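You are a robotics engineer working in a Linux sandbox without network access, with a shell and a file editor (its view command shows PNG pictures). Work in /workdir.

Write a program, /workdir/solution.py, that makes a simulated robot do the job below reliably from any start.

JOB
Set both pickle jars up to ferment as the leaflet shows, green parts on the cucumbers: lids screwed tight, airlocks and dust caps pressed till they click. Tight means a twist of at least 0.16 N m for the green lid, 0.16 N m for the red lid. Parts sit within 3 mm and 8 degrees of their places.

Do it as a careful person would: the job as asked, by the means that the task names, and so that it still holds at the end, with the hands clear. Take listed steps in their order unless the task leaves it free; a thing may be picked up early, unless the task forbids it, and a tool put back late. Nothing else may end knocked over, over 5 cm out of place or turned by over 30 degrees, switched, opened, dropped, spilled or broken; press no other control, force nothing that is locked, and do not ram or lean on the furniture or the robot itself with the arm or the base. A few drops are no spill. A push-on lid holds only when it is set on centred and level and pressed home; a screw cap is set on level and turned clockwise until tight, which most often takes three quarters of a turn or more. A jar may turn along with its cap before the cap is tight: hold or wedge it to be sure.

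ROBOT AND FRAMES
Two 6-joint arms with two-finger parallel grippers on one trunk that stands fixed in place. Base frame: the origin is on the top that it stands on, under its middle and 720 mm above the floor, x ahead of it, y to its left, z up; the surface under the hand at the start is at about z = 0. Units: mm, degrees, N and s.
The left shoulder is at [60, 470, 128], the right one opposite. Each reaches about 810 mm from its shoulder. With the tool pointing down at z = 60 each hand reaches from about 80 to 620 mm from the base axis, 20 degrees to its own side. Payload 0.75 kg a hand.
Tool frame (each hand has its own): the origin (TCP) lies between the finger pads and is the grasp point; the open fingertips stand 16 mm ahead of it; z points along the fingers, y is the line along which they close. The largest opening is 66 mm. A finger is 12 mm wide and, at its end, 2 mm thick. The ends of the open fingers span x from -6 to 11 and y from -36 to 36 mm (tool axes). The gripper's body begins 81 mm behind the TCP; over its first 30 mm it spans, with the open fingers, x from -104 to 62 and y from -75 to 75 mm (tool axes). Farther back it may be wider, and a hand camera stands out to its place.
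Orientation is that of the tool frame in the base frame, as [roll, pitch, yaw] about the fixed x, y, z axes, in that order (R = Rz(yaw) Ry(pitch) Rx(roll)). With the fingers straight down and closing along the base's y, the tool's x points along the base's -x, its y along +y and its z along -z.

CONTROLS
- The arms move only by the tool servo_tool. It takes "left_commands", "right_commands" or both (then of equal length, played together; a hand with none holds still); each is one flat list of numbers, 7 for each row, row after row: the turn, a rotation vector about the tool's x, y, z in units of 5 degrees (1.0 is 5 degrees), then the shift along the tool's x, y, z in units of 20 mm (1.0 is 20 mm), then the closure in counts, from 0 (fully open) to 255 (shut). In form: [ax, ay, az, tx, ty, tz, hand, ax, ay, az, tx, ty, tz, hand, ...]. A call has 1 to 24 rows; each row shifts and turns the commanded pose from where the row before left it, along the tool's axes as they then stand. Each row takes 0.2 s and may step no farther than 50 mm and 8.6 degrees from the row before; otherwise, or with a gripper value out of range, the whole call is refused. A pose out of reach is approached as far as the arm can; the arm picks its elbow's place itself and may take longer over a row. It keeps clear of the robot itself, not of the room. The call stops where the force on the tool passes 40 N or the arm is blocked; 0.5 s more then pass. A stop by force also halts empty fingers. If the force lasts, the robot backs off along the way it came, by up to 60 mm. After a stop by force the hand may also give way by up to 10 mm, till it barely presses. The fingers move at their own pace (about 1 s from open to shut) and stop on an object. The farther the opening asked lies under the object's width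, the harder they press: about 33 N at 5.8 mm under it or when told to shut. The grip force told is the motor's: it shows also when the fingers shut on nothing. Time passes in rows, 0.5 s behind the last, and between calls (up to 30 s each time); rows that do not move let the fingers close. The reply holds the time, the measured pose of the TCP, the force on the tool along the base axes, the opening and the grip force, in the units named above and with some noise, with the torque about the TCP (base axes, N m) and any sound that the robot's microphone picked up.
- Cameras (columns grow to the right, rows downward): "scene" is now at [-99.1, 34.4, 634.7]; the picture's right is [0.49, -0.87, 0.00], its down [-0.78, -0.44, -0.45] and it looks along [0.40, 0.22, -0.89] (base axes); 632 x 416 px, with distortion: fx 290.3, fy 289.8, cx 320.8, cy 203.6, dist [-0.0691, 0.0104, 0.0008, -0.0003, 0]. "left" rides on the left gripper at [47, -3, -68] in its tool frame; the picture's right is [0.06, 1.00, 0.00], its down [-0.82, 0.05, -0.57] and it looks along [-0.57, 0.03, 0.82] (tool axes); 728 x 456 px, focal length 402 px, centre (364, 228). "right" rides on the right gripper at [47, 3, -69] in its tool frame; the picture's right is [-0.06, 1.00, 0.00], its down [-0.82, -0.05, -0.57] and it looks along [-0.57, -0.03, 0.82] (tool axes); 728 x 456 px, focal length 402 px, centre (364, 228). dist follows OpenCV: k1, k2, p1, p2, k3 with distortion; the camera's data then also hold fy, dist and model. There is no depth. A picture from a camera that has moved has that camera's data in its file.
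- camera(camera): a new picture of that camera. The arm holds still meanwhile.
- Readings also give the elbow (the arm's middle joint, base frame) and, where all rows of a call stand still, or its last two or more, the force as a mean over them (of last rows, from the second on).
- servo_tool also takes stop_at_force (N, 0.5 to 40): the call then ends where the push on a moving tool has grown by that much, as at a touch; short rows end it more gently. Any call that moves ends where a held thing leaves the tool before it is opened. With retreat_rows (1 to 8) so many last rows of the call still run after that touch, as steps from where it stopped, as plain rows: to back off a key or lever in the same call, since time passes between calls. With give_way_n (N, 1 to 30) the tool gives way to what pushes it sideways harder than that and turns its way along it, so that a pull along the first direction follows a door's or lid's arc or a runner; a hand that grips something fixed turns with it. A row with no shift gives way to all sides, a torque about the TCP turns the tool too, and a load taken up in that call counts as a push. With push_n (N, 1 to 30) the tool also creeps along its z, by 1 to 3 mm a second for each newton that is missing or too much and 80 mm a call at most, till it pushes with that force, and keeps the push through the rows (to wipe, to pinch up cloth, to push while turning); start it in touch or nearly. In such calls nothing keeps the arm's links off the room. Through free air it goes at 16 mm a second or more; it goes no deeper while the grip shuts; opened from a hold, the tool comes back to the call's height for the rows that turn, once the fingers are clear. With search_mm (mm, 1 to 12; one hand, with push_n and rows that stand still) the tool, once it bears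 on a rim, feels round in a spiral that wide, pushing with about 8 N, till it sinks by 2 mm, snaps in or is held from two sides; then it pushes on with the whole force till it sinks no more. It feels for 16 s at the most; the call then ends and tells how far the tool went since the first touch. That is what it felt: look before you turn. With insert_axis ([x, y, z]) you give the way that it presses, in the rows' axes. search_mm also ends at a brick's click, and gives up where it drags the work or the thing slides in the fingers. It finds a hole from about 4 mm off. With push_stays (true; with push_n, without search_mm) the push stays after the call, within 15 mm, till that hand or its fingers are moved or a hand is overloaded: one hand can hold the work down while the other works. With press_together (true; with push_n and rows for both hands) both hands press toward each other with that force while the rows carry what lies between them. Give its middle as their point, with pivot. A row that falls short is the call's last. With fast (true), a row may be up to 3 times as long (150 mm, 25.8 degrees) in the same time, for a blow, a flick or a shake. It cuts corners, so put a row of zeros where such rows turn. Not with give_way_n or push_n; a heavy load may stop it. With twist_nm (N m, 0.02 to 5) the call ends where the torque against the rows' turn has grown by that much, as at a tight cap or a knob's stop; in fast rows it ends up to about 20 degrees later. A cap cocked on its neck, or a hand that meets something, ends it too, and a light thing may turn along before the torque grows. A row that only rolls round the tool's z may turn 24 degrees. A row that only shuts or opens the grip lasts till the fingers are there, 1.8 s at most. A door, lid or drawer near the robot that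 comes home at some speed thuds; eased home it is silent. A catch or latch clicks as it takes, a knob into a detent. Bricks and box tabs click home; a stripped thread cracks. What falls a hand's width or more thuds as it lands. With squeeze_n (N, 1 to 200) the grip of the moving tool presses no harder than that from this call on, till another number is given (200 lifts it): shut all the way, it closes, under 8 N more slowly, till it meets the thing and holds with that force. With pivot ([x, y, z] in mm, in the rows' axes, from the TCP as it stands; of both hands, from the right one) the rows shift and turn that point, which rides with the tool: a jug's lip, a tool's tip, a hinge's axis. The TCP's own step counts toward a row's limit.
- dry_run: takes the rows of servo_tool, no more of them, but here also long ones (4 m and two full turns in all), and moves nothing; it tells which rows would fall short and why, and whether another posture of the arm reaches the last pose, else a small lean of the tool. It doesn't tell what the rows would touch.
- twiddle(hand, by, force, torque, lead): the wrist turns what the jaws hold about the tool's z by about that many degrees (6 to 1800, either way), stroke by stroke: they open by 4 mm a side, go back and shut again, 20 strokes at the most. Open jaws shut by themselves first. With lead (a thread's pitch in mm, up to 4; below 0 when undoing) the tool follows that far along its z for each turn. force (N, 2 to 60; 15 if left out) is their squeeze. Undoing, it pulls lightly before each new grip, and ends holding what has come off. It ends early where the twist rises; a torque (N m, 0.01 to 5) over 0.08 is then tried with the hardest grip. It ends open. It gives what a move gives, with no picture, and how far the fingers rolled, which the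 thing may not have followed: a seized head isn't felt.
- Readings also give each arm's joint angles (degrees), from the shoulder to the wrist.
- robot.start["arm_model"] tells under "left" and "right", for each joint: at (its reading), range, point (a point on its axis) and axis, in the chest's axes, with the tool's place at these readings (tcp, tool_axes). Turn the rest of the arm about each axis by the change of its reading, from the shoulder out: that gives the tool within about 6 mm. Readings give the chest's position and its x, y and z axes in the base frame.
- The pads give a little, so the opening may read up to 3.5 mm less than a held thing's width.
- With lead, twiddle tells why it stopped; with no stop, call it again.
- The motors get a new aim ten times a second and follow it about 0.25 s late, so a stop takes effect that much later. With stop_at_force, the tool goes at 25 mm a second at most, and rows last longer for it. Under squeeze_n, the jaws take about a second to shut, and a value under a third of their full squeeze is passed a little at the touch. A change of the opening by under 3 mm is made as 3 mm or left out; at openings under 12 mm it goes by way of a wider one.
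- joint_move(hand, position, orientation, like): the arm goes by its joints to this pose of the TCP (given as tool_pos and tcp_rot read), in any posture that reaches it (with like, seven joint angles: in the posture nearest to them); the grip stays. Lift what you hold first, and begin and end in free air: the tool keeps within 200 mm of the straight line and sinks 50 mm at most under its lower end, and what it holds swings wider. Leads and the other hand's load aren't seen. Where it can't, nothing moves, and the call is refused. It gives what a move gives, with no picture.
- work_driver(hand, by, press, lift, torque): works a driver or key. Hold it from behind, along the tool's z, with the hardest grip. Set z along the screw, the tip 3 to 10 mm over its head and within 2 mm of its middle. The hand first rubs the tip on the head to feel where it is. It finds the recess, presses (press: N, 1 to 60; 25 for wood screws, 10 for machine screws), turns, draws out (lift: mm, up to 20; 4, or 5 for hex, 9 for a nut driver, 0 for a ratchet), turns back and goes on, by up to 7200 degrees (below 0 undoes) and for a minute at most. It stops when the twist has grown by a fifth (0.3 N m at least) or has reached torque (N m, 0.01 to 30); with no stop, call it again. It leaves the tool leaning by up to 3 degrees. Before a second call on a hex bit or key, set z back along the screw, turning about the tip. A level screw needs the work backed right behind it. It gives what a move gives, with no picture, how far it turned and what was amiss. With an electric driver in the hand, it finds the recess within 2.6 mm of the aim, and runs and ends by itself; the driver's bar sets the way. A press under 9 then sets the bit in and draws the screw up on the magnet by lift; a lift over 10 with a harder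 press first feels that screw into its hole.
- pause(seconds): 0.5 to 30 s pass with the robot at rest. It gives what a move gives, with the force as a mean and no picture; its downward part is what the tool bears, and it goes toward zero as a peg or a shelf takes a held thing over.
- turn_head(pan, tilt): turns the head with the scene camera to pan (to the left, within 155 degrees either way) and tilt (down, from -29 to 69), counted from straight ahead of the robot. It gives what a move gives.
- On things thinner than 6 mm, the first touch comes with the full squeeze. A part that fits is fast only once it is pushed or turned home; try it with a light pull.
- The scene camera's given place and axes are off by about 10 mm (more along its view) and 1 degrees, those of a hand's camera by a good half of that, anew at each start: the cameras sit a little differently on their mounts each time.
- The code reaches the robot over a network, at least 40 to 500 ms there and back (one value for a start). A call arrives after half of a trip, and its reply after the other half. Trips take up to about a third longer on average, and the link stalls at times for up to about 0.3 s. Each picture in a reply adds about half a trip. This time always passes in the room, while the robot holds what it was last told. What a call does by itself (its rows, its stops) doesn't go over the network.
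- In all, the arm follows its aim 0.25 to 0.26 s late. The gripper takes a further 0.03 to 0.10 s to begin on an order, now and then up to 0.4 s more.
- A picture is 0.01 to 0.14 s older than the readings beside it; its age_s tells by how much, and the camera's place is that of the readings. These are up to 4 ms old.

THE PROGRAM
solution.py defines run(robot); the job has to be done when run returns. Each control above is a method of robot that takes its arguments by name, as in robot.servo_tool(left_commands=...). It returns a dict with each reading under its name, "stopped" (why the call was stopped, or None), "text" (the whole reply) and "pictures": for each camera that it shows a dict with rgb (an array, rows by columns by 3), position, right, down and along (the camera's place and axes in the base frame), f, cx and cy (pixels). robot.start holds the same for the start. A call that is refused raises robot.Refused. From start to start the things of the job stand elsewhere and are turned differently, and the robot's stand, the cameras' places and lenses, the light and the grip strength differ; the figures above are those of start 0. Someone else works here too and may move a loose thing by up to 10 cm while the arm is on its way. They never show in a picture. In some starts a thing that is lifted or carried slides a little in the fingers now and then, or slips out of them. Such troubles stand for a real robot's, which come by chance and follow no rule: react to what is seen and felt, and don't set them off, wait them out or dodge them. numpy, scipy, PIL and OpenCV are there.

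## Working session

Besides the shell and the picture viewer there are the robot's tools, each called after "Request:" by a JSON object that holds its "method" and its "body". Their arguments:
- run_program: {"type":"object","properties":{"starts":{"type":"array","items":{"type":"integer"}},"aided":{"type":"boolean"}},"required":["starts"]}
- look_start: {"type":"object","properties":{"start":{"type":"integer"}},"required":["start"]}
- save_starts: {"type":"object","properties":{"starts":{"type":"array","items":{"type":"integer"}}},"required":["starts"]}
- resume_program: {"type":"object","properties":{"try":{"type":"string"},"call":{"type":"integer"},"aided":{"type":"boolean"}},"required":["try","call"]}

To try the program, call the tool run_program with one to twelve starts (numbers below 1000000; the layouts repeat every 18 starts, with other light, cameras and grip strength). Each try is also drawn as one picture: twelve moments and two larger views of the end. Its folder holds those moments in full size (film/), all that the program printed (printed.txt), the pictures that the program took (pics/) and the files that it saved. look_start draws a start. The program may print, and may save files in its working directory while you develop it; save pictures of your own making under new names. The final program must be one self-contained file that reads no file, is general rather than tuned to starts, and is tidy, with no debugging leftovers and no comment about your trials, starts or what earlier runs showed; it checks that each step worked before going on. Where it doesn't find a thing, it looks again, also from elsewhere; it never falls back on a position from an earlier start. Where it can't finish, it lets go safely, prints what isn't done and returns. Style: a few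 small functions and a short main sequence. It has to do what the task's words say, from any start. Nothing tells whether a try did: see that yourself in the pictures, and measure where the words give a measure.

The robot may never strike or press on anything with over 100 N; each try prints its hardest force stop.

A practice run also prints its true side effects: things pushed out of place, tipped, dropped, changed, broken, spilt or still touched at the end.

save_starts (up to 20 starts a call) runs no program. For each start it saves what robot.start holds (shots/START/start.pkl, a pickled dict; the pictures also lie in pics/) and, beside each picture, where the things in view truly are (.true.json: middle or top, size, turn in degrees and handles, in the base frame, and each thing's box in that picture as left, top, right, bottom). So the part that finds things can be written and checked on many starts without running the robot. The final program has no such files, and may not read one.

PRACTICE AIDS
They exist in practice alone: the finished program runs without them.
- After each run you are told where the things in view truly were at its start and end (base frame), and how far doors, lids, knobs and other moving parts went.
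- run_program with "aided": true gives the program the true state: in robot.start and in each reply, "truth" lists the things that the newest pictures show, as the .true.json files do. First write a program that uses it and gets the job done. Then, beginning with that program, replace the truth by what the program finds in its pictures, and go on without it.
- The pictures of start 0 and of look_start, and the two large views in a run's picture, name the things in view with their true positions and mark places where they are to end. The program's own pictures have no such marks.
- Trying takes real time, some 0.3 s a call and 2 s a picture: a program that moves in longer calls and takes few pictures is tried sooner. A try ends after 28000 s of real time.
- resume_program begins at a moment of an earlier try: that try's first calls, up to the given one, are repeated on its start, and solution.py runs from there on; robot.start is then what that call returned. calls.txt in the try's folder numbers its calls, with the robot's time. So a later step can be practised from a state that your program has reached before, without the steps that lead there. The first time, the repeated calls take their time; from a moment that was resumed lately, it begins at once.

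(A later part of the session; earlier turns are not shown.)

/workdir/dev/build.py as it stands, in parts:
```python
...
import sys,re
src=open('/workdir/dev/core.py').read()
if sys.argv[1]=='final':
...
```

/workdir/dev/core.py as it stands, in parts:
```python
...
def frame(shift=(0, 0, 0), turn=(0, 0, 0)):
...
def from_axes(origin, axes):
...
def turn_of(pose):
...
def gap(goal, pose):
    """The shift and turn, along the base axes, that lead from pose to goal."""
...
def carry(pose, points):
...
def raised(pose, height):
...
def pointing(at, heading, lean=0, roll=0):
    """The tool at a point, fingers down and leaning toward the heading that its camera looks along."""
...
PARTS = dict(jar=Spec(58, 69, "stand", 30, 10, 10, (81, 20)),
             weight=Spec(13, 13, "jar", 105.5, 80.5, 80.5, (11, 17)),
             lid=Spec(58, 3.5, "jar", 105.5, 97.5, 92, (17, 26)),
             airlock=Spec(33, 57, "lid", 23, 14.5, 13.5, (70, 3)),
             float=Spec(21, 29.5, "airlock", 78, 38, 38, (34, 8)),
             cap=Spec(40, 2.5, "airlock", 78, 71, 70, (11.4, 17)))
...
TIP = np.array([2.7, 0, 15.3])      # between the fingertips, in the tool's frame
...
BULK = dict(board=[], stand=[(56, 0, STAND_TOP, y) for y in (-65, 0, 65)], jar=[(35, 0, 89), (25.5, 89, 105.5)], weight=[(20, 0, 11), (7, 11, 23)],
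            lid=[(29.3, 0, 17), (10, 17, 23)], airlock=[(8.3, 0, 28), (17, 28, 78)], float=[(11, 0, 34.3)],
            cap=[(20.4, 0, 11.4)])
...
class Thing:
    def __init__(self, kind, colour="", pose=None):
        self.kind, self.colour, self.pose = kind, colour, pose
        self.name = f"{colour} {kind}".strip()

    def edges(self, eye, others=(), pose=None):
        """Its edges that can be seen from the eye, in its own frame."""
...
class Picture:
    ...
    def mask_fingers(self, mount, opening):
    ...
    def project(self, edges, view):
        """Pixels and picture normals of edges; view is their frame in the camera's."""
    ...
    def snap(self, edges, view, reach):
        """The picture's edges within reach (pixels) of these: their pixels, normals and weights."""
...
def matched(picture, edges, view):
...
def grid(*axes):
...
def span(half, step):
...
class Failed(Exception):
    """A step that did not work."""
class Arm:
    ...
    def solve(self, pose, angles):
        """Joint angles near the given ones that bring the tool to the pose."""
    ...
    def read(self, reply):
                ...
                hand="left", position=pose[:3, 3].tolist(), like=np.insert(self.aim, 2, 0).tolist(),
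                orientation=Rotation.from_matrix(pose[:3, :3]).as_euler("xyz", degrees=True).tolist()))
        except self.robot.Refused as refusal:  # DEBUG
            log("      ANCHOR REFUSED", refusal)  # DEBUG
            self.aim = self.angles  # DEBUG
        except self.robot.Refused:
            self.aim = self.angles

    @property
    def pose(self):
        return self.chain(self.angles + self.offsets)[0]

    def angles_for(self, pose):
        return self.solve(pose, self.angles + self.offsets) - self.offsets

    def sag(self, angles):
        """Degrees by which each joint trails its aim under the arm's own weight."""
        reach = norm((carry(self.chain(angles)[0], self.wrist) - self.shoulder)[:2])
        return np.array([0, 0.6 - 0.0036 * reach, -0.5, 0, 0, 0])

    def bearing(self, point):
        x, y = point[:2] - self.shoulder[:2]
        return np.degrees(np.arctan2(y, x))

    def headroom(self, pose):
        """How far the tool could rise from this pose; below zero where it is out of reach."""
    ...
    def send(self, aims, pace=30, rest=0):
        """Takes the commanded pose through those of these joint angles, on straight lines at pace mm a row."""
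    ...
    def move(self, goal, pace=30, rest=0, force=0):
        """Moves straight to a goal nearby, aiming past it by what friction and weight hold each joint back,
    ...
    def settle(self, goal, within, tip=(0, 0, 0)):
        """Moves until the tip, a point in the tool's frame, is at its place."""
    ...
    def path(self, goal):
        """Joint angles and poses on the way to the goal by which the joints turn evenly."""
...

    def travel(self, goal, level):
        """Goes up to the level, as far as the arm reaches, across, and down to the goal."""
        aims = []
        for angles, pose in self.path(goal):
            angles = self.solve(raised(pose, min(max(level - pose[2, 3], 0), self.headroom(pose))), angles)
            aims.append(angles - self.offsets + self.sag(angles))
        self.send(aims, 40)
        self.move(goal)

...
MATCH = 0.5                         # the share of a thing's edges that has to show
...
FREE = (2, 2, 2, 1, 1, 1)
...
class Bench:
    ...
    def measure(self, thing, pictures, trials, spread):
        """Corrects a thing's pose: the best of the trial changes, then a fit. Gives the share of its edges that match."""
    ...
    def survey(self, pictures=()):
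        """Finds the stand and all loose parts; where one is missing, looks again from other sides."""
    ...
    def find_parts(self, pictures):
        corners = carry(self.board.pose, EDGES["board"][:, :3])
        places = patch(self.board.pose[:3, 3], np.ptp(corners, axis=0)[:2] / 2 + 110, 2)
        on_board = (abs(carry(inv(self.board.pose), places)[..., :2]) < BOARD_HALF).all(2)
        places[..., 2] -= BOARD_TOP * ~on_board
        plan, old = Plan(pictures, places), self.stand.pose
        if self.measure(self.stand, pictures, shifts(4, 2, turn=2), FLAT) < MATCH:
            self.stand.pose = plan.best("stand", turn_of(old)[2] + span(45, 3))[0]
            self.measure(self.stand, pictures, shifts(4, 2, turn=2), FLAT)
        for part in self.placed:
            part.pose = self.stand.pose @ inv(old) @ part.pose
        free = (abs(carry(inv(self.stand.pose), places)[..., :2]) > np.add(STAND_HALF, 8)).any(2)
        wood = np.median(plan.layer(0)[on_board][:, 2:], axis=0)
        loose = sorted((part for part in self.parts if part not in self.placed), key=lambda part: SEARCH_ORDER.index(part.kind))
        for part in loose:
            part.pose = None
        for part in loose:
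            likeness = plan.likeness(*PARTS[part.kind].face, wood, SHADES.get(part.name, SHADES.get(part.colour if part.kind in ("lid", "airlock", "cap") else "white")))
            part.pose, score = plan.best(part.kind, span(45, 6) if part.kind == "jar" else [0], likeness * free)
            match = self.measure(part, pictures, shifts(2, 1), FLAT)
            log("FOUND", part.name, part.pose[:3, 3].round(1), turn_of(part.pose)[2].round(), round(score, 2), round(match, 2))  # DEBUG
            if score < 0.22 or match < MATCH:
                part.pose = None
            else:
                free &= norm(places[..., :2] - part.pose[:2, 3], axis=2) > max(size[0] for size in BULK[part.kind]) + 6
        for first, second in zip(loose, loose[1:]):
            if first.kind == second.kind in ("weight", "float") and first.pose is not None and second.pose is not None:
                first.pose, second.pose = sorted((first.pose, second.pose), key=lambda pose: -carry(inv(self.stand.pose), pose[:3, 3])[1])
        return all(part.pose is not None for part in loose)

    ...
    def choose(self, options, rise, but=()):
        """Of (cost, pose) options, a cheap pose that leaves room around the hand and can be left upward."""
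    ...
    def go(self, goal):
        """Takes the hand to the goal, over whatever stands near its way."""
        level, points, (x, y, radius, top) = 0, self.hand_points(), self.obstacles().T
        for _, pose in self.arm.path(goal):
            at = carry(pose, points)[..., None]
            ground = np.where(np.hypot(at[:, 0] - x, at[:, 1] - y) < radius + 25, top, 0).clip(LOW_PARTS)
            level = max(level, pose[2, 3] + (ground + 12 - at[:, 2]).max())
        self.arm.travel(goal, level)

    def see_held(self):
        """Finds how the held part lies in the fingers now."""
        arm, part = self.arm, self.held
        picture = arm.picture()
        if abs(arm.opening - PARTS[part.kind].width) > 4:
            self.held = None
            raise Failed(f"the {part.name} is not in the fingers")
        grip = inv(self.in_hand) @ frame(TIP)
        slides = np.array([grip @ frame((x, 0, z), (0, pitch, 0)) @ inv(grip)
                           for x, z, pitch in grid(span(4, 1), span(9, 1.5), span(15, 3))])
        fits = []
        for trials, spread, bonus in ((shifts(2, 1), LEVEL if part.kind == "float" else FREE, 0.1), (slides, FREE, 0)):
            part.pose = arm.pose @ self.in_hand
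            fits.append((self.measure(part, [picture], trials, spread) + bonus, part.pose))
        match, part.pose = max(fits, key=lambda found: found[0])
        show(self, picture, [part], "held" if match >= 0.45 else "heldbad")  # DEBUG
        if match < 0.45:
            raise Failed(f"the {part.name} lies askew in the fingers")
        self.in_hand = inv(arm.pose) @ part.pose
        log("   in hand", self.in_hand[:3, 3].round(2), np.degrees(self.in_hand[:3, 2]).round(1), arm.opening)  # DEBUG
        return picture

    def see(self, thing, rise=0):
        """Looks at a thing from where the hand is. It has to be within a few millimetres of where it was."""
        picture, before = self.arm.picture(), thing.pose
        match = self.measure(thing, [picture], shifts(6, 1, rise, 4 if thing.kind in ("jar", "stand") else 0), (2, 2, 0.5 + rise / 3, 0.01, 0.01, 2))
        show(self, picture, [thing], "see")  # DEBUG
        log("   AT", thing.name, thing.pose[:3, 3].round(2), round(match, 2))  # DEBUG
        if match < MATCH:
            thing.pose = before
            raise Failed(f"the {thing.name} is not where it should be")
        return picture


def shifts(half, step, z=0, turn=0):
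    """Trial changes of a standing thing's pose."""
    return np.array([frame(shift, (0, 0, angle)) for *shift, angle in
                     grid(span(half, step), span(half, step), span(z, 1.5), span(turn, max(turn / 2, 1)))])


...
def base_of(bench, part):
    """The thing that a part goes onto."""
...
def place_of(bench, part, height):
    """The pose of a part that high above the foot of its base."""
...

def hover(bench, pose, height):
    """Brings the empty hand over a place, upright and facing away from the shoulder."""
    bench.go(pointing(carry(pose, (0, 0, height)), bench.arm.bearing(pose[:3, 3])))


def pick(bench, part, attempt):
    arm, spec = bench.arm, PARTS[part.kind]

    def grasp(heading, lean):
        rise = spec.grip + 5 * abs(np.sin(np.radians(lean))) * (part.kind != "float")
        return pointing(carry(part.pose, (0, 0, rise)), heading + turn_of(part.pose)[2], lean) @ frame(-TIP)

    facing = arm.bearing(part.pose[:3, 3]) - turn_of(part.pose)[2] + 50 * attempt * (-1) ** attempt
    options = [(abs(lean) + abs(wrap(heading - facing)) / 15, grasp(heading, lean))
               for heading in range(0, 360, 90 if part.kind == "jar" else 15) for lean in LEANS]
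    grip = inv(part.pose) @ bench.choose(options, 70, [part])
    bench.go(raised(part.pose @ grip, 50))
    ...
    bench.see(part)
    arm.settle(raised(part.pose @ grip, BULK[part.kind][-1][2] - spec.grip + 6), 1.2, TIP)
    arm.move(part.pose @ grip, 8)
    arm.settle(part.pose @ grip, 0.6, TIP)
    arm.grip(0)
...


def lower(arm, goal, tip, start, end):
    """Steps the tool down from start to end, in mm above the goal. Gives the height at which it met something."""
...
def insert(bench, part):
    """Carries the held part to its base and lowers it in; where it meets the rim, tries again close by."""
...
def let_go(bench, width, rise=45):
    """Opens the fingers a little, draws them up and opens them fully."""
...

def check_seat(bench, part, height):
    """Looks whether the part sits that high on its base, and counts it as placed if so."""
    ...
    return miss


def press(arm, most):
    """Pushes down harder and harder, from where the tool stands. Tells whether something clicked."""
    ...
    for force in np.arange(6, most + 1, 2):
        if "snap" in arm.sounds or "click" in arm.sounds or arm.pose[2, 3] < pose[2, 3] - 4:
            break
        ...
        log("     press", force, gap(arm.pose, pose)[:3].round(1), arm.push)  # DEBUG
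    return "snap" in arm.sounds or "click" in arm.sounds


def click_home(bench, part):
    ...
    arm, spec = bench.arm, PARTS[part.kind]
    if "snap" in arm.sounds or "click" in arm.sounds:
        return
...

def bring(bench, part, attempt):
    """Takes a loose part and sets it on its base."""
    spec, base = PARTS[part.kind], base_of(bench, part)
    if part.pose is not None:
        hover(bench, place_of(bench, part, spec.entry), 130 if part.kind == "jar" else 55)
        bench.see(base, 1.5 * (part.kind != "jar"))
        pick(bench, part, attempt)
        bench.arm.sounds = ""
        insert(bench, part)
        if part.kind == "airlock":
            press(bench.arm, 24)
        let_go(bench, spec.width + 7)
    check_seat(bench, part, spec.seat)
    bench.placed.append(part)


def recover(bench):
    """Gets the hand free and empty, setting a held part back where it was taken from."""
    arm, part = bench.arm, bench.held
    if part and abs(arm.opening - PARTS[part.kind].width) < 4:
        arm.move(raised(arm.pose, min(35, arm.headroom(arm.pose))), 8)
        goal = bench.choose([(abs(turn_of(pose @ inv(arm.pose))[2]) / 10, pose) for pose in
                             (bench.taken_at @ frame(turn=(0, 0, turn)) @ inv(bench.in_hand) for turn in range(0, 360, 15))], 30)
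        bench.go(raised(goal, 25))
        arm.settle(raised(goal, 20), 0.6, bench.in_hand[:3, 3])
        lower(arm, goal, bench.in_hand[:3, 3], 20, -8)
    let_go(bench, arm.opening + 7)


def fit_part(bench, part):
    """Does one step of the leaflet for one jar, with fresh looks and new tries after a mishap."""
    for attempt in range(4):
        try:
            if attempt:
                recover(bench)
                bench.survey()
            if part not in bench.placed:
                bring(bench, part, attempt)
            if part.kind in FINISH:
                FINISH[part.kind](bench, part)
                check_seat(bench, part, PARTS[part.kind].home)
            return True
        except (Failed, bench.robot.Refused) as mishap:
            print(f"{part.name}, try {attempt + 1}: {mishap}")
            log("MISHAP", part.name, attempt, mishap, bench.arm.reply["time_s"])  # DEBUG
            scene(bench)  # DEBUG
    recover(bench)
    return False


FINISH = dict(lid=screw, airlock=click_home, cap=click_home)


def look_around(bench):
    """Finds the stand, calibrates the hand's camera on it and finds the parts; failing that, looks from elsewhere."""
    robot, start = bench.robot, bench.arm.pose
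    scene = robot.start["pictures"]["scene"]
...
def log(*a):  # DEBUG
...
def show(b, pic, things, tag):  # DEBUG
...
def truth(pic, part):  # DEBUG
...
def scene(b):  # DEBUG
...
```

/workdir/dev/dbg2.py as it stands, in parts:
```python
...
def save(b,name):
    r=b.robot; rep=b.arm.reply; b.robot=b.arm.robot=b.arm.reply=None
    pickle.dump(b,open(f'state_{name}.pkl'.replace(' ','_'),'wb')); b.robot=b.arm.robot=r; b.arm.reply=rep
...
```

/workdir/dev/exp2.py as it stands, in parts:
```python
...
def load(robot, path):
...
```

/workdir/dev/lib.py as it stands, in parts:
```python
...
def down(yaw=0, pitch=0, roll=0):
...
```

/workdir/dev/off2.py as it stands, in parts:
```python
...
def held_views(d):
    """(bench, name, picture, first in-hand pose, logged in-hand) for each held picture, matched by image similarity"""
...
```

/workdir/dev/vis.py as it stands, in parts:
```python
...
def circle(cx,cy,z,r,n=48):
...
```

View /tmp/m.png

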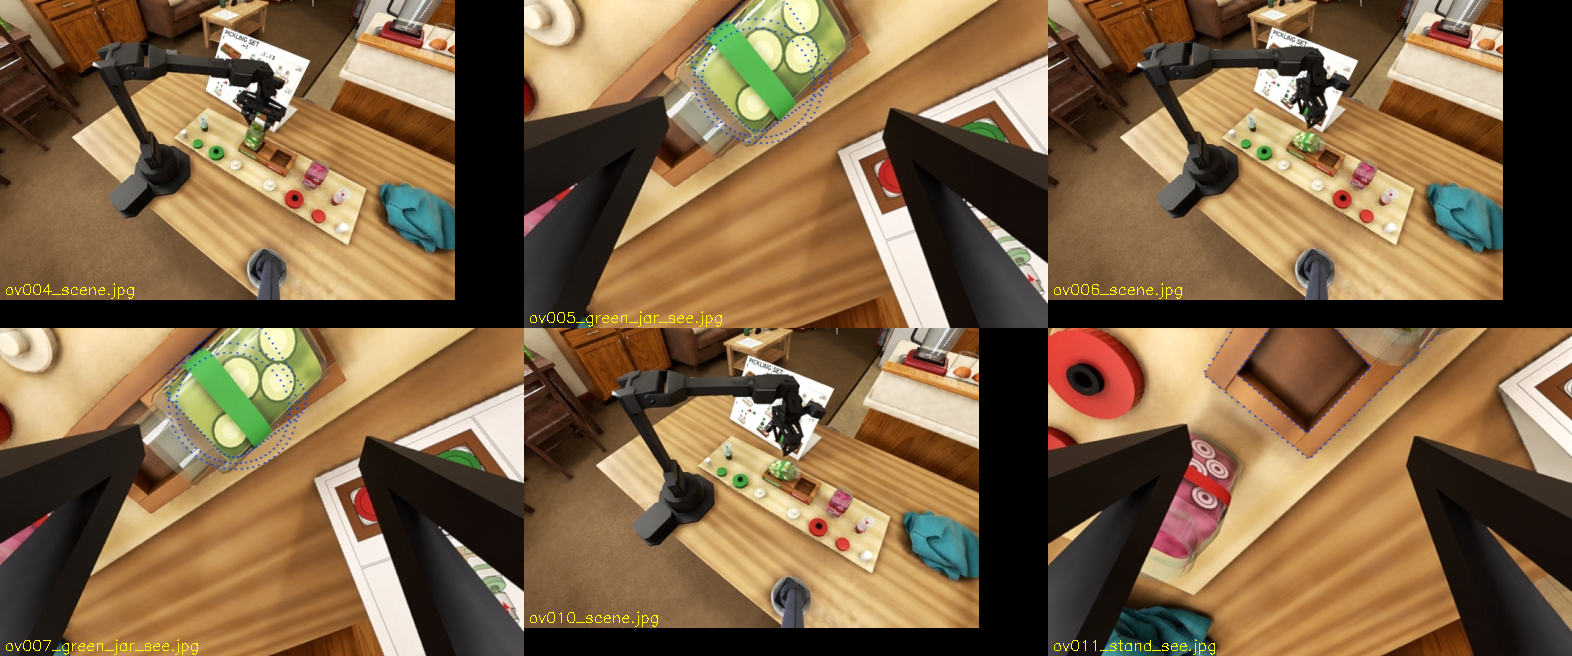

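```bash
cd /workdir; d=runs/024_start120; ls $d/pics | grep png | sed -n 12,22p; sed -n 46,62p $d/calls.txt; python - <<'E'
import json,glob
import numpy as np
L=np.loadtxt('/workdir/runs/024_start120/lag.txt')
print(L[(L[:,-1]>70)&(L[:,-1]<90)][:,-5:])
E
```

```text
032_left.png
035_left.png
039_left.png
043_left.png
046_left.png
057_left.png
061_left.png
062_scene.png
071_left.png
075_left.png
078_left.png
46 73.3 s servo_tool
47 73.4 s camera
48 75.4 s servo_tool
49 76.7 s servo_tool
50 76.8 s camera
51 77.0 s camera
52 77.9 s servo_tool
53 79.1 s servo_tool
54 81.1 s servo_tool
55 81.9 s joint_move
56 83.3 s servo_tool
57 87.4 s servo_tool
58 88.2 s servo_tool
59 88.3 s camera
60 91.2 s servo_tool
61 92.0 s servo_tool
62 92.1 s camera
[[  0.   -6.7 255.    0.   73.3]
 [  0.    7.1 255.    0.   76.7]
 [  0.    0.3 255.    0.   77.9]
 [  0.   -2.1  30.    0.   81.1]
 [  0.   -3.1   0.    0.   88.2]]
```

```bash
cd /workdir; d=runs/024_start120; python dev/mont.py /tmp/m.png 3 0.72 $d/pics/057_left.png $d/pics/061_left.png $d/pics/071_left.png; python - <<'E'
import cv2
a=cv2.imread('/workdir/runs/024_start120/pics/062_scene.png')
import numpy as np
m=cv2.imread('/tmp/m.png'); c=cv2.resize(a[110:270,290:450],None,fx=3,fy=3,interpolation=cv2.INTER_CUBIC)
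o=np.zeros((m.shape[0]+480,m.shape[1],3),np.uint8); o[:m.shape[0]]=m; o[m.shape[0]:,:480]=c; cv2.imwrite('/tmp/m.png',o)
E
```

```text
(no output)
```

View /tmp/m.png

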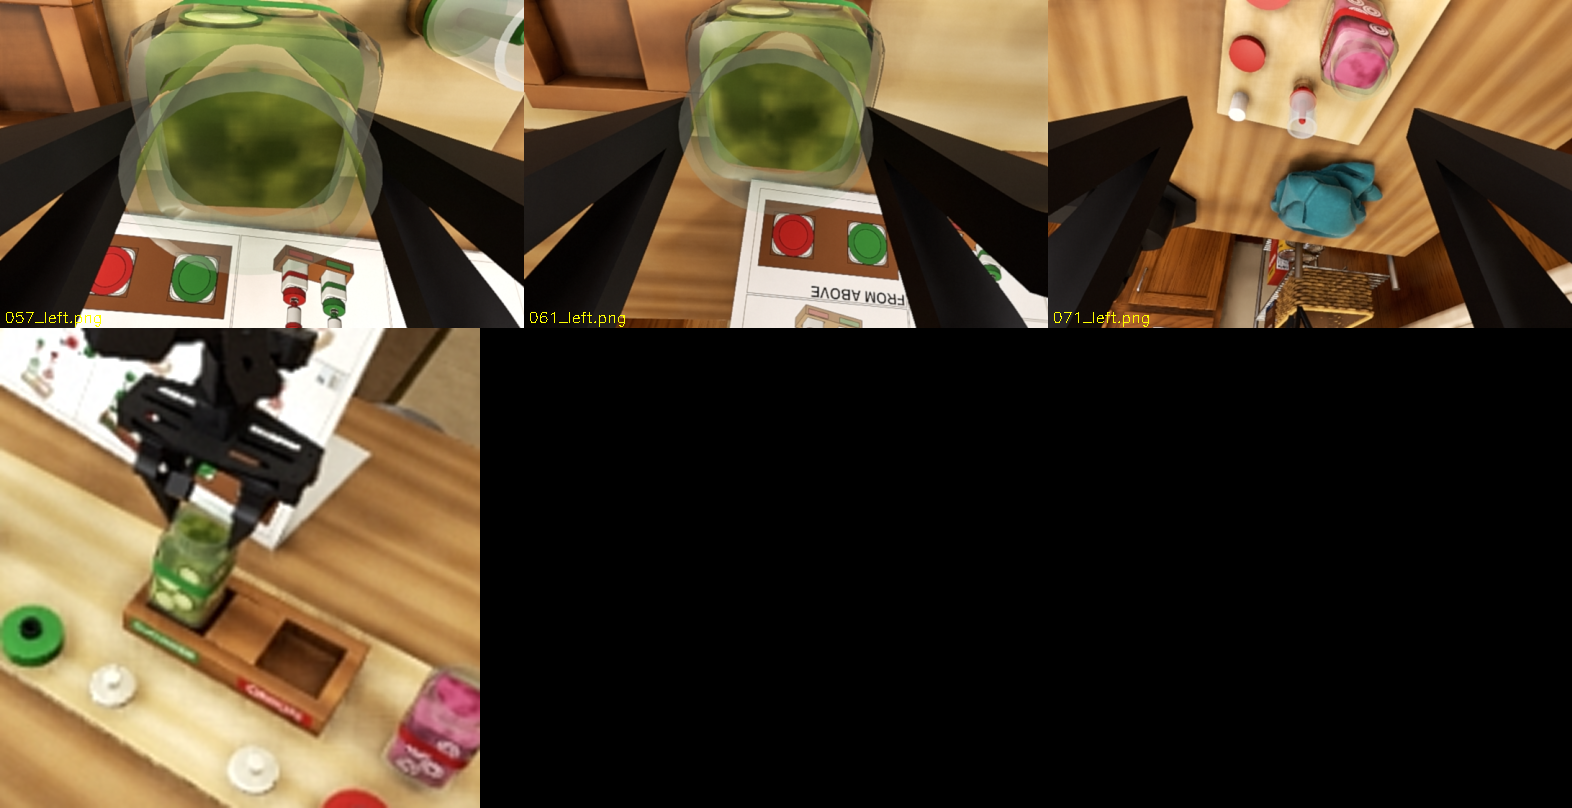

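```bash
cd /workdir
cat > dev/off3.py <<'E'
"""all 'see'/'held' pictures of a run, with priors from the log"""
import sys,glob,json,re,pickle,cv2,numpy as np
sys.path.insert(0,'/workdir/dev')
import core
from core import *
np.set_printoptions(suppress=True, linewidth=200, precision=2)
core.log=lambda *a:None; core.show=lambda *a:None
def load_pic(b,p,opening):
    arm=b.arm; data=json.load(open(p[:-3]+'json')); data['rgb']=cv2.imread(p)[...,::-1].copy(); pic=Picture(data)
    arm.angles=pic.angles=arm.solve(pic.pose@inv(arm.read_mount),arm.angles); pic.pose=arm.pose@arm.mount
    arm.opening=opening; pic.mask_fingers(arm.mount,opening); return pic
def sees(d,want=lambda c,k:True):
    b=pickle.load(open(d+'/state_green_jar.pkl','rb'))
    ov=[f for f in sorted(glob.glob(d+'/ov*')) if f.endswith('_see.jpg')]
    pics=sorted(glob.glob(d+'/pics/*_left.png'),key=lambda f:int(f.split('/')[-1].split('_')[0]))
    small=np.array([cv2.resize(cv2.imread(p),(91,57),interpolation=cv2.INTER_AREA).astype(float) for p in pics])
    A=open(d+'/dbg.txt').readlines(); L=[(A[i-1],l) for i,l in enumerate(A) if l.startswith('   AT ')]
    assert len(L)==len(ov),(len(L),len(ov))
    k0=0
    for f,(m,l) in zip(ov,L):
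        w=f.split('/')[-1][6:-4].split('_'); c,k=(w[0],w[1]) if len(w)==3 else ('',w[0])
        s=cv2.resize(cv2.imread(f),(91,57),interpolation=cv2.INTER_AREA).astype(float)
        k0=k0+np.median(abs(small[k0:]-s).reshape(len(small)-k0,-1),axis=1).argmin()
        if not want(c,k): continue
        vec=lambda t:np.array(re.findall(r'\[(.*?)\]',t)[0].split(),float)
        b.held=None
        yield b,c,k,load_pic(b,pics[k0],66),vec(l)-vec(m)[:3],vec(l),float(l.split()[-1])
E
cat > /tmp/r.py <<'E'
import sys; sys.path.insert(0,'/workdir/dev')
from off3 import *
for d in sorted(glob.glob('/workdir/runs/02[34]_*')):
    out=[]
    for b,c,k,pic,prior,found,m in sees(d,lambda c,k:k=='weight'):
        if prior[2]<50: continue
        t=Thing(k,c,frame(prior)); r=1.5
        m2=b.measure(t,[pic],shifts(6,1,r),(2,2,0.5+r/3,.01,.01,2)); out.append('%s %.1f %.2f'%(c[0],t.pose[2,3]-prior[2],m2))
    print(d[-3:],' | '.join(out))
E
python /tmp/r.py; grep -B6 -A3 "MISHAP green float" runs/024_start121/dbg.txt | cut -c1-260; grep "FOUND green float" runs/024_start121/dbg.txt;  grep -h HALFDIFF runs/024_*/dbg.txt | tr -d '\n'
```

```text
100 g -0.2 0.68 | r 0.4 0.75
101 g 0.1 0.71 | r 0.0 0.76
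102 g -0.3 0.76 | r 0.2 0.74
103 g 0.1 0.73 | r 0.1 0.79
104 g -0.4 0.62 | r -0.1 0.60
105 g 0.4 0.65 | r 0.4 0.70
110 g -0.1 0.75 | r -1.4 0.30 | r 1.7 0.29 | r 0.0 0.33
111 g -0.1 0.73 | r -0.6 0.77 | r -0.1 0.76 | r -0.1 0.76 | r 0.1 0.79
112 g 0.4 0.71 | r 0.0 0.28 | r 1.8 0.23 | r 0.1 0.29
113 g -0.1 0.72 | r 0.4 0.77 | r -0.3 0.77 | r -0.7 0.75 | r -0.0 0.77
114 g 0.4 0.65 | r -1.6 0.31 | r -0.2 0.29 | r 1.6 0.28 | r 1.3 0.30
115 g 0.1 0.71 | r 1.7 0.30 | r 1.5 0.32 | r -0.0 0.30 | r -1.7 0.26
116 g 0.0 0.70 | r 1.5 0.36 | r 1.5 0.35 | r 1.6 0.34 | r 1.9 0.37
117 g 0.3 0.71 | r -0.2 0.74 | r 1.6 0.48 | r -0.3 0.75
118 g 0.1 0.67 | r 1.5 0.25 | r 1.3 0.37 | r -0.0 0.29 | r -0.1 0.31
119 g -0.1 0.78 | r 0.2 0.35 | r 1.4 0.35 | r 1.3 0.30 | r 1.7 0.32
120 r 1.3 0.72
121 g -0.0 0.76 | r -0.0 0.75 | r 0.0 0.77 | r -0.3 0.78
=== STEP green float time 710.5
   measure green airlock [-0.1   0.02  0.09  0.    0.   -0.05] [0.94]
   AT green airlock [335.13 241.54 127.55] 0.94
PICK green float tool [-0. -0. 15.] room 18.0
   measure green float [ 6.87  3.22  0.03 -0.    0.    0.  ] [0.2]
   AT green float [228.69 507.65  11.98] 0.2
MISHAP green float 0 the green float is not where it should be 718.7
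    SCENE [('cucumber jar', [332, 240, 75], 0), ('airlock float', [274, 517, 29], 0), ('onion jar', [330, 130, 75], 0), ('pickle weight', [330, 130, 114], 0), ('airlock float', [220, -133, 29], 0), ('green lid', [332, 240, 126], 0), ('green airlock', [332, 240
   measure stand [ 0.7   0.09 -0.09  0.   -0.   -0.59] [0.   0.86 0.79 0.27 0.  ]
   measure green cap [-0.5  -0.53  0.18 -0.   -0.    0.02] [0.   0.   0.76 0.86 0.98]
FOUND green float [ 224.4 -131.1   12. ] -0.0 0.7 0.98
FOUND green float [ 224.6 -130.7   11.9] -0.0 0.71 0.95
FOUND green float [222.3 504.   12. ] 0.0 0.76 1.0
FOUND green float [ 224.4 -130.9   11.8] -0.0 0.72 0.98
FOUND green float [ 224.6 -131.    11.9] -0.0 0.71 0.98
FOUND green float [ 224.6 -131.1   11.9] -0.0 0.78 0.98
FOUND green float [ 224.7 -131.3   11.7] -0.0 0.72 0.96
FOUND green float [ 224.8 -131.4   11.8] -0.0 0.77 0.96
   HALFDIFF [ 0.2  -0.11]   HALFDIFF [0.07 0.35]   HALFDIFF [-0.35  0.15]   HALFDIFF [-0.22 -0.18]   HALFDIFF [-0.34  0.39]   HALFDIFF [0.09 0.21]   HALFDIFF [0.13 0.13]   HALFDIFF [0.49 0.01]   HALFDIFF [ 0.11 -0.02]   HALFDIFF [0.17 0.27]
```

```bash
cd /workdir; python - <<'E'
s=open('dev/core.py').read()
def rep(a,b,n=1):
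    global s
    assert s.count(a)==n,(a,s.count(a))
    s=s.replace(a,b)
def between(a,b,new):
    global s
    i=s.index(a); j=s.index(b,i); s=s[:i]+new+s[j:]
rep('''    def travel(self, goal, level):''','''    def travel(self, goal, level, pace=40):''')
rep("self.send(aims, 40)\n        self.move(goal)","self.send(aims, pace)\n        self.move(goal, pace)")
rep("self.arm.travel(goal, level)","self.arm.travel(goal, level, 15 if self.held else 40)")
rep('''    def angles_for(self, pose):''','''    @property
    def holds(self):
        return self.closure == 255 and self.opening > 3

    @property
    def clicked(self):
        return "snap" in self.sounds or "click" in self.sounds

    def angles_for(self, pose):''')
rep('if "snap" in arm.sounds or "click" in arm.sounds or arm.pose','if arm.clicked or arm.pose')
rep('return "snap" in arm.sounds or "click" in arm.sounds','return arm.clicked')
rep('if "snap" in arm.sounds or "click" in arm.sounds:','if arm.clicked:')
rep('''        if abs(arm.opening - PARTS[part.kind].width) > 4:
            self.held = None
            raise Failed(f"the {part.name} is not in the fingers")
        grip = inv(self.in_hand) @ frame(TIP)
        slides = np.array([grip @ frame((x, 0, z), (0, pitch, 0)) @ inv(grip)
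                           for x, z, pitch in grid(span(4, 1), span(9, 1.5), span(15, 3))])
''','''        if not arm.holds:
            raise Failed(f"the {part.name} is not in the fingers")
        grip = inv(self.in_hand) @ frame(TIP)
        slides = np.array([grip @ frame((x, 0, z), (0, pitch, 0)) @ inv(grip) for x, z, pitch in
                           grid(span(5, 1), np.arange(-4.5, part.top - grip[2, 3] + 3, 1.5), span(18, 3))])
''')
rep('''        self.name = f"{colour} {kind}".strip()
''','''        self.name, self.top = f"{colour} {kind}".strip(), max((size[2] for size in BULK[kind]), default=0)
''')
s=s.replace("BULK[part.kind][-1][2]","part.top")
between("    def see(self, thing","def shifts(",'''    def sees(self, thing, rise=0):
        """Looks at a thing from where the hand is, and tells whether it is within a few millimetres of where it was."""
        picture, before = self.arm.picture(), thing.pose
        trials = shifts(6, 1, rise, 4 if thing.kind in ("jar", "stand") else 0)
        match = self.measure(thing, [picture], trials, (2, 2, 0.5 + rise / 3, 0.01, 0.01, 2))
        show(self, picture, [thing], "see")  # DEBUG
        log("   AT", thing.name, thing.pose[:3, 3].round(2), round(match, 2))  # DEBUG
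        self.last = picture  # DEBUG
        if match < MATCH:
            thing.pose = before
        return match >= MATCH

    def see(self, thing, rise=0):
        if not self.sees(thing, rise):
            raise Failed(f"the {thing.name} is not where it should be")


''')
rep('''            if first.kind == second.kind in ("weight", "float") and first.pose is not None and second.pose is not None:
                first.pose, second.pose = sorted((first.pose, second.pose), key=lambda pose: -carry(inv(self.stand.pose), pose[:3, 3])[1])
''','''            if first.kind == second.kind in ("weight", "float"):
                first.pose, second.pose = sorted((first.pose, second.pose), key=lambda pose: (
                    -np.inf if pose is None else -carry(inv(self.stand.pose), pose[:3, 3])[1]))
''')
rep('''def hover(bench, pose, height):
    """Brings the empty hand over a place, upright and facing away from the shoulder."""
    bench.go(pointing(carry(pose, (0, 0, height)), bench.arm.bearing(pose[:3, 3])))
''','''def hover(bench, pose, height, turn=0):
    """Brings the empty hand over a place, upright and facing away from the shoulder but for the turn."""
    bench.go(pointing(carry(pose, (0, 0, height)), bench.arm.bearing(pose[:3, 3]) + turn))
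''')
between("def check_seat(","def press(",'''def sits(bench, part, height):
    """Looks, if need be from two sides, whether the part sits that high on its base."""
    place, before = place_of(bench, part, height), part.pose
    for turn in (0, 50):
        hover(bench, place, part.top + 55, turn)
        part.pose = place
        if bench.sees(part, 1.5) and norm(gap(part.pose, place)[:3]) < 5:
            log("  SEAT", part.name, gap(part.pose, place).round(1)); truth(bench.last, part)  # DEBUG
            return True
        part.pose = before
    return False


''')
between("def bring(","def recover(",'''def bring(bench, part, attempt):
    """Takes a loose part and sets it on its base."""
    spec = PARTS[part.kind]
    if part.pose is None:
        raise Failed(f"the {part.name} is not to be seen")
    hover(bench, place_of(bench, part, spec.entry), 130 if part.kind == "jar" else 55)
    bench.see(base_of(bench, part), 1.5 * (part.kind != "jar"))
    pick(bench, part, attempt)
    bench.arm.sounds = ""
    insert(bench, part)
    if part.kind == "airlock":
        press(bench.arm, 24)
    let_go(bench, bench.arm.opening + 7)


''')
between("def recover(","FINISH = dict",'''def recover(bench):
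    """Gets the hand free and empty, setting a held part back where it was taken from."""
    arm = bench.arm
    if bench.held and arm.holds:
        arm.move(raised(arm.pose, min(25, arm.headroom(arm.pose))), 6)
        margin = 12
        try:
            bench.see_held()
        except Failed:
            margin = 35
    if bench.held and arm.holds:
        poses = [bench.taken_at @ frame(turn=(0, 0, turn)) @ inv(bench.in_hand) for turn in range(0, 360, 15)]
        goal = bench.choose([(norm(turn_of(pose @ inv(arm.pose))) / 10, pose) for pose in poses], margin + 10)
        bench.go(raised(goal, margin + 5))
        arm.settle(raised(goal, margin), 0.6, bench.in_hand[:3, 3])
        lower(arm, goal, bench.in_hand[:3, 3], margin, -10)
    let_go(bench, arm.opening + 7)


def fit_part(bench, part):
    """Does one step of the leaflet for one jar, with fresh looks and new tries after a mishap. Tells whether it worked."""
    spec = PARTS[part.kind]
    for attempt in range(5):
        try:
            if attempt:
                recover(bench)
                bench.survey()
            if part not in bench.placed:
                if not attempt or part.pose is not None:
                    bring(bench, part, attempt)
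                if not sits(bench, part, spec.seat):
                    raise Failed(f"the {part.name} does not sit on its place")
                bench.placed.append(part)
            if part.kind in FINISH:
                FINISH[part.kind](bench, part)
                if not sits(bench, part, spec.home):
                    raise Failed(f"the {part.name} is not home")
            return True
        except (Failed, bench.robot.Refused) as mishap:
            print(f"{part.name}, try {attempt + 1}: {mishap}")
            log("MISHAP", part.name, attempt, mishap, bench.arm.reply["time_s"], bench.arm.opening)  # DEBUG
            scene(bench)  # DEBUG
    recover(bench)
    return False


''')
open('dev/core.py','w').write(s)
d=open('dev/dbg2.py').read()
d=d.replace("r=b.robot; rep=b.arm.reply;","b.last=None; r=b.robot; rep=b.arm.reply;")
open('dev/dbg2.py','w').write(d)
E
cat > /tmp/j.py <<'E'
import sys; sys.path.insert(0,'/workdir/dev')
from off2 import *
from off3 import load_pic
import time
def run_held(b,c,k,pic,first):
    b.held=Thing(k,c); b.in_hand=first; b.arm.picture=lambda:pic; b.arm.closure=255
    ms=[]; core.log=lambda *a:ms.append(a[-1]) if a[0].strip()=='measure' else None
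    t=time.time()
    try: b.see_held()
    except Failed as e: print('FAILED',e)
    return '%s d=%s p=%5.1f t=%.1f'%(np.ravel(ms),(b.in_hand[:3,3]-first[:3,3]).round(1),np.degrees(b.in_hand[0,2]-first[0,2]),time.time()-t), b.in_hand[:3,3]-first[:3,3],np.ravel(ms)
for d in sorted(glob.glob('/workdir/runs/02[34]_*'))[int(sys.argv[1])::2]:
    last=None
    for b,c,k,pic,p,z,f in held_views(d):
        arm=b.arm
        if last!=(c,k):
            last=(c,k); x=np.cross([0,1,0],z); x/=norm(x); first=from_axes(p,[x,np.cross(z,x),z]); n=0
            if k=='jar':
                best=max(range(-6,7,2),key=lambda a:matched(pic,Thing(k).edges(pic.pose[:3,3],(),arm.pose@first@frame(turn=(0,0,a))),inv(pic.pose)@arm.pose@first@frame(turn=(0,0,a))))
                first=first@frame(turn=(0,0,best))
        n+=1
        if n>2: continue
        r,dd,ms=run_held(b,c,k,pic,first)
        if norm(dd)>1.5 or ms.max()<0.6: print(d[-3:],c,k,n,r)
        if d.endswith('120') and (c,k)==('green','jar'):
            print('NECK',run_held(b,c,k,load_pic(b,d+'/pics/061_left.png',51),first)[0])
E
python /tmp/j.py 0 > /tmp/o1 2>&1 & python /tmp/j.py 1 > /tmp/o2 2>&1; wait; cat /tmp/o1 /tmp/o2
```

```text
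100 green jar 1 [0.55 0.55] d=[-0.  -0.2 -0. ] p=  0.0 t=0.5
100 red jar 2 [0.59 0.59] d=[0.1 0.  0. ] p= -0.1 t=0.5
100 green weight 1 [0.32 0.71] d=[ 0.5 -0.2 -7.2] p=  9.3 t=0.1
100 green weight 2 [0.35 0.69] d=[ 0.5 -0.1 -7.1] p=  9.3 t=0.1
100 green airlock 1 [0.49 0.88] d=[-2.2 -0.  -2.1] p=  4.2 t=0.2
100 green airlock 2 [0.55 0.93] d=[-2.  -0.2 -2.2] p=  4.1 t=0.3
102 green airlock 1 [0.92 0.92] d=[-1.7  0.3  0.8] p=  0.8 t=0.3
102 green airlock 2 [0.83 0.84] d=[-1.5  0.3  0.7] p=  0.7 t=0.3
104 green weight 1 [0.52 0.82] d=[ 0.4  0.5 -2.5] p=  7.0 t=0.1
104 green weight 2 [0.42 0.63] d=[ 0.3  0.6 -2.2] p=  7.3 t=0.1
104 green airlock 1 [0.66 0.75] d=[ 1.   0.  -1.3] p=  0.5 t=0.3
114 red jar 1 [0.54 0.54] d=[ 0.  0. -0.] p= -0.0 t=0.5
114 red jar 2 [0.37 0.58] d=[0.5 0.3 3. ] p= -0.2 t=0.6
118 red jar 2 [0.57 0.57] d=[ 0.5 -0.3 -0.2] p= -0.3 t=0.5
FAILED the green jar lies askew in the fingers
NECK [0.26 0.37] d=[0. 0. 0.] p=  0.0 t=0.4
120 red jar 1 [0.42 0.63] d=[-0.1  0.1 -1.7] p=  0.2 t=0.4
120 red jar 2 [0.43 0.58] d=[ 0.1 -0.7 -1.5] p=  0.1 t=0.4
101 red float 2 [0.88 0.98] d=[-0.2 -0.1 -1.6] p=  2.2 t=0.1
103 green airlock 1 [0.73 0.93] d=[-1.7  0.1  0.8] p=  0.9 t=0.3
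103 green airlock 2 [0.83 0.99] d=[-1.6  0.1  0.8] p=  0.8 t=0.3
103 green cap 2 [0.43 0.9 ] d=[ 0.1 -0.   2.7] p= -8.0 t=0.1
105 green jar 1 [0.5 0.5] d=[0.1 0.1 0. ] p= -0.0 t=0.5
105 red jar 1 [0.55 0.55] d=[ 0.2 -0.2 -0.2] p= -0.1 t=0.5
105 red jar 2 [0.57 0.57] d=[ 0.1  0.1 -0. ] p= -0.0 t=0.5
105 red float 2 [0.57 0.98] d=[-0.1 -0.1 -3.1] p=  5.4 t=0.1
111 green cap 2 [0.85 0.72] d=[1.5 0.1 1.9] p=  0.3 t=0.1
```

```bash
cd /workdir; cat > /tmp/k.py <<'E'
import sys; sys.path.insert(0,'/workdir/dev')
from off2 import *
from off3 import load_pic
tiles=[]
def draw(pic,part):
    im=cv2.resize(pic.rgb[:420,120:640,::-1],None,fx=1.5,fy=1.5,interpolation=cv2.INTER_CUBIC)
    E=part.edges(pic.pose[:3,3]); view=inv(pic.pose)@part.pose
    at=pic.project(E,view)[0]; f,_,w=pic.snap(E,view,2); ok=(w>0.05)&(norm(f-at,axis=1)<1)
    for q,o in zip(at,ok): cv2.circle(im,tuple(np.round(((q-(120,0))*1.5+0.25)*16).astype(int)),20,(255,0,0) if o else (0,0,255),-1,cv2.LINE_AA,4)
    tiles.append(im)
for d,cc in (('024_start120','green'),('024_start120','red'),('023_start105','green')):
    for b,c,k,pic,p,z,f in held_views('/workdir/runs/'+d):
        if (c,k)!=(cc,'jar'): continue
        x=np.cross([0,1,0],z); x/=norm(x); first=from_axes(p,[x,np.cross(z,x),z]); part=Thing(k,c,b.arm.pose@first)
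        print(b.measure(part,[pic],shifts(2,1,0,4),FREE)); draw(pic,part)
        if cc=='green' and '120' in d:
            pic=load_pic(b,'/workdir/runs/'+d+'/pics/061_left.png',51); part.pose=b.arm.pose@first
            grip=inv(first)@frame(TIP)
            tr=np.array([grip@frame((x,0,z),(r,pitch,0))@inv(grip) for x,z,pitch,r in grid(span(5,1),np.arange(12,36,1.5),span(9,3),span(6,2))])
            print('neck',b.measure(part,[pic],tr,FREE)); ih=inv(b.arm.pose)@part.pose; print(ih[:3,3],np.degrees(ih[:3,2]),first[:3,3]); draw(pic,part)
        break
cv2.imwrite('/tmp/m.png',np.vstack([np.hstack(tiles[:2]),np.hstack(tiles[2:])]))
E
python /tmp/k.py
```

```text
0.6081871345029239
neck 0.31382978723404253
[ -6.31  -0.46 113.51] [  4.65   0.23 -57.11] [ 4.02 -0.27 84.33]
0.4126984126984127
0.49504950495049505
```

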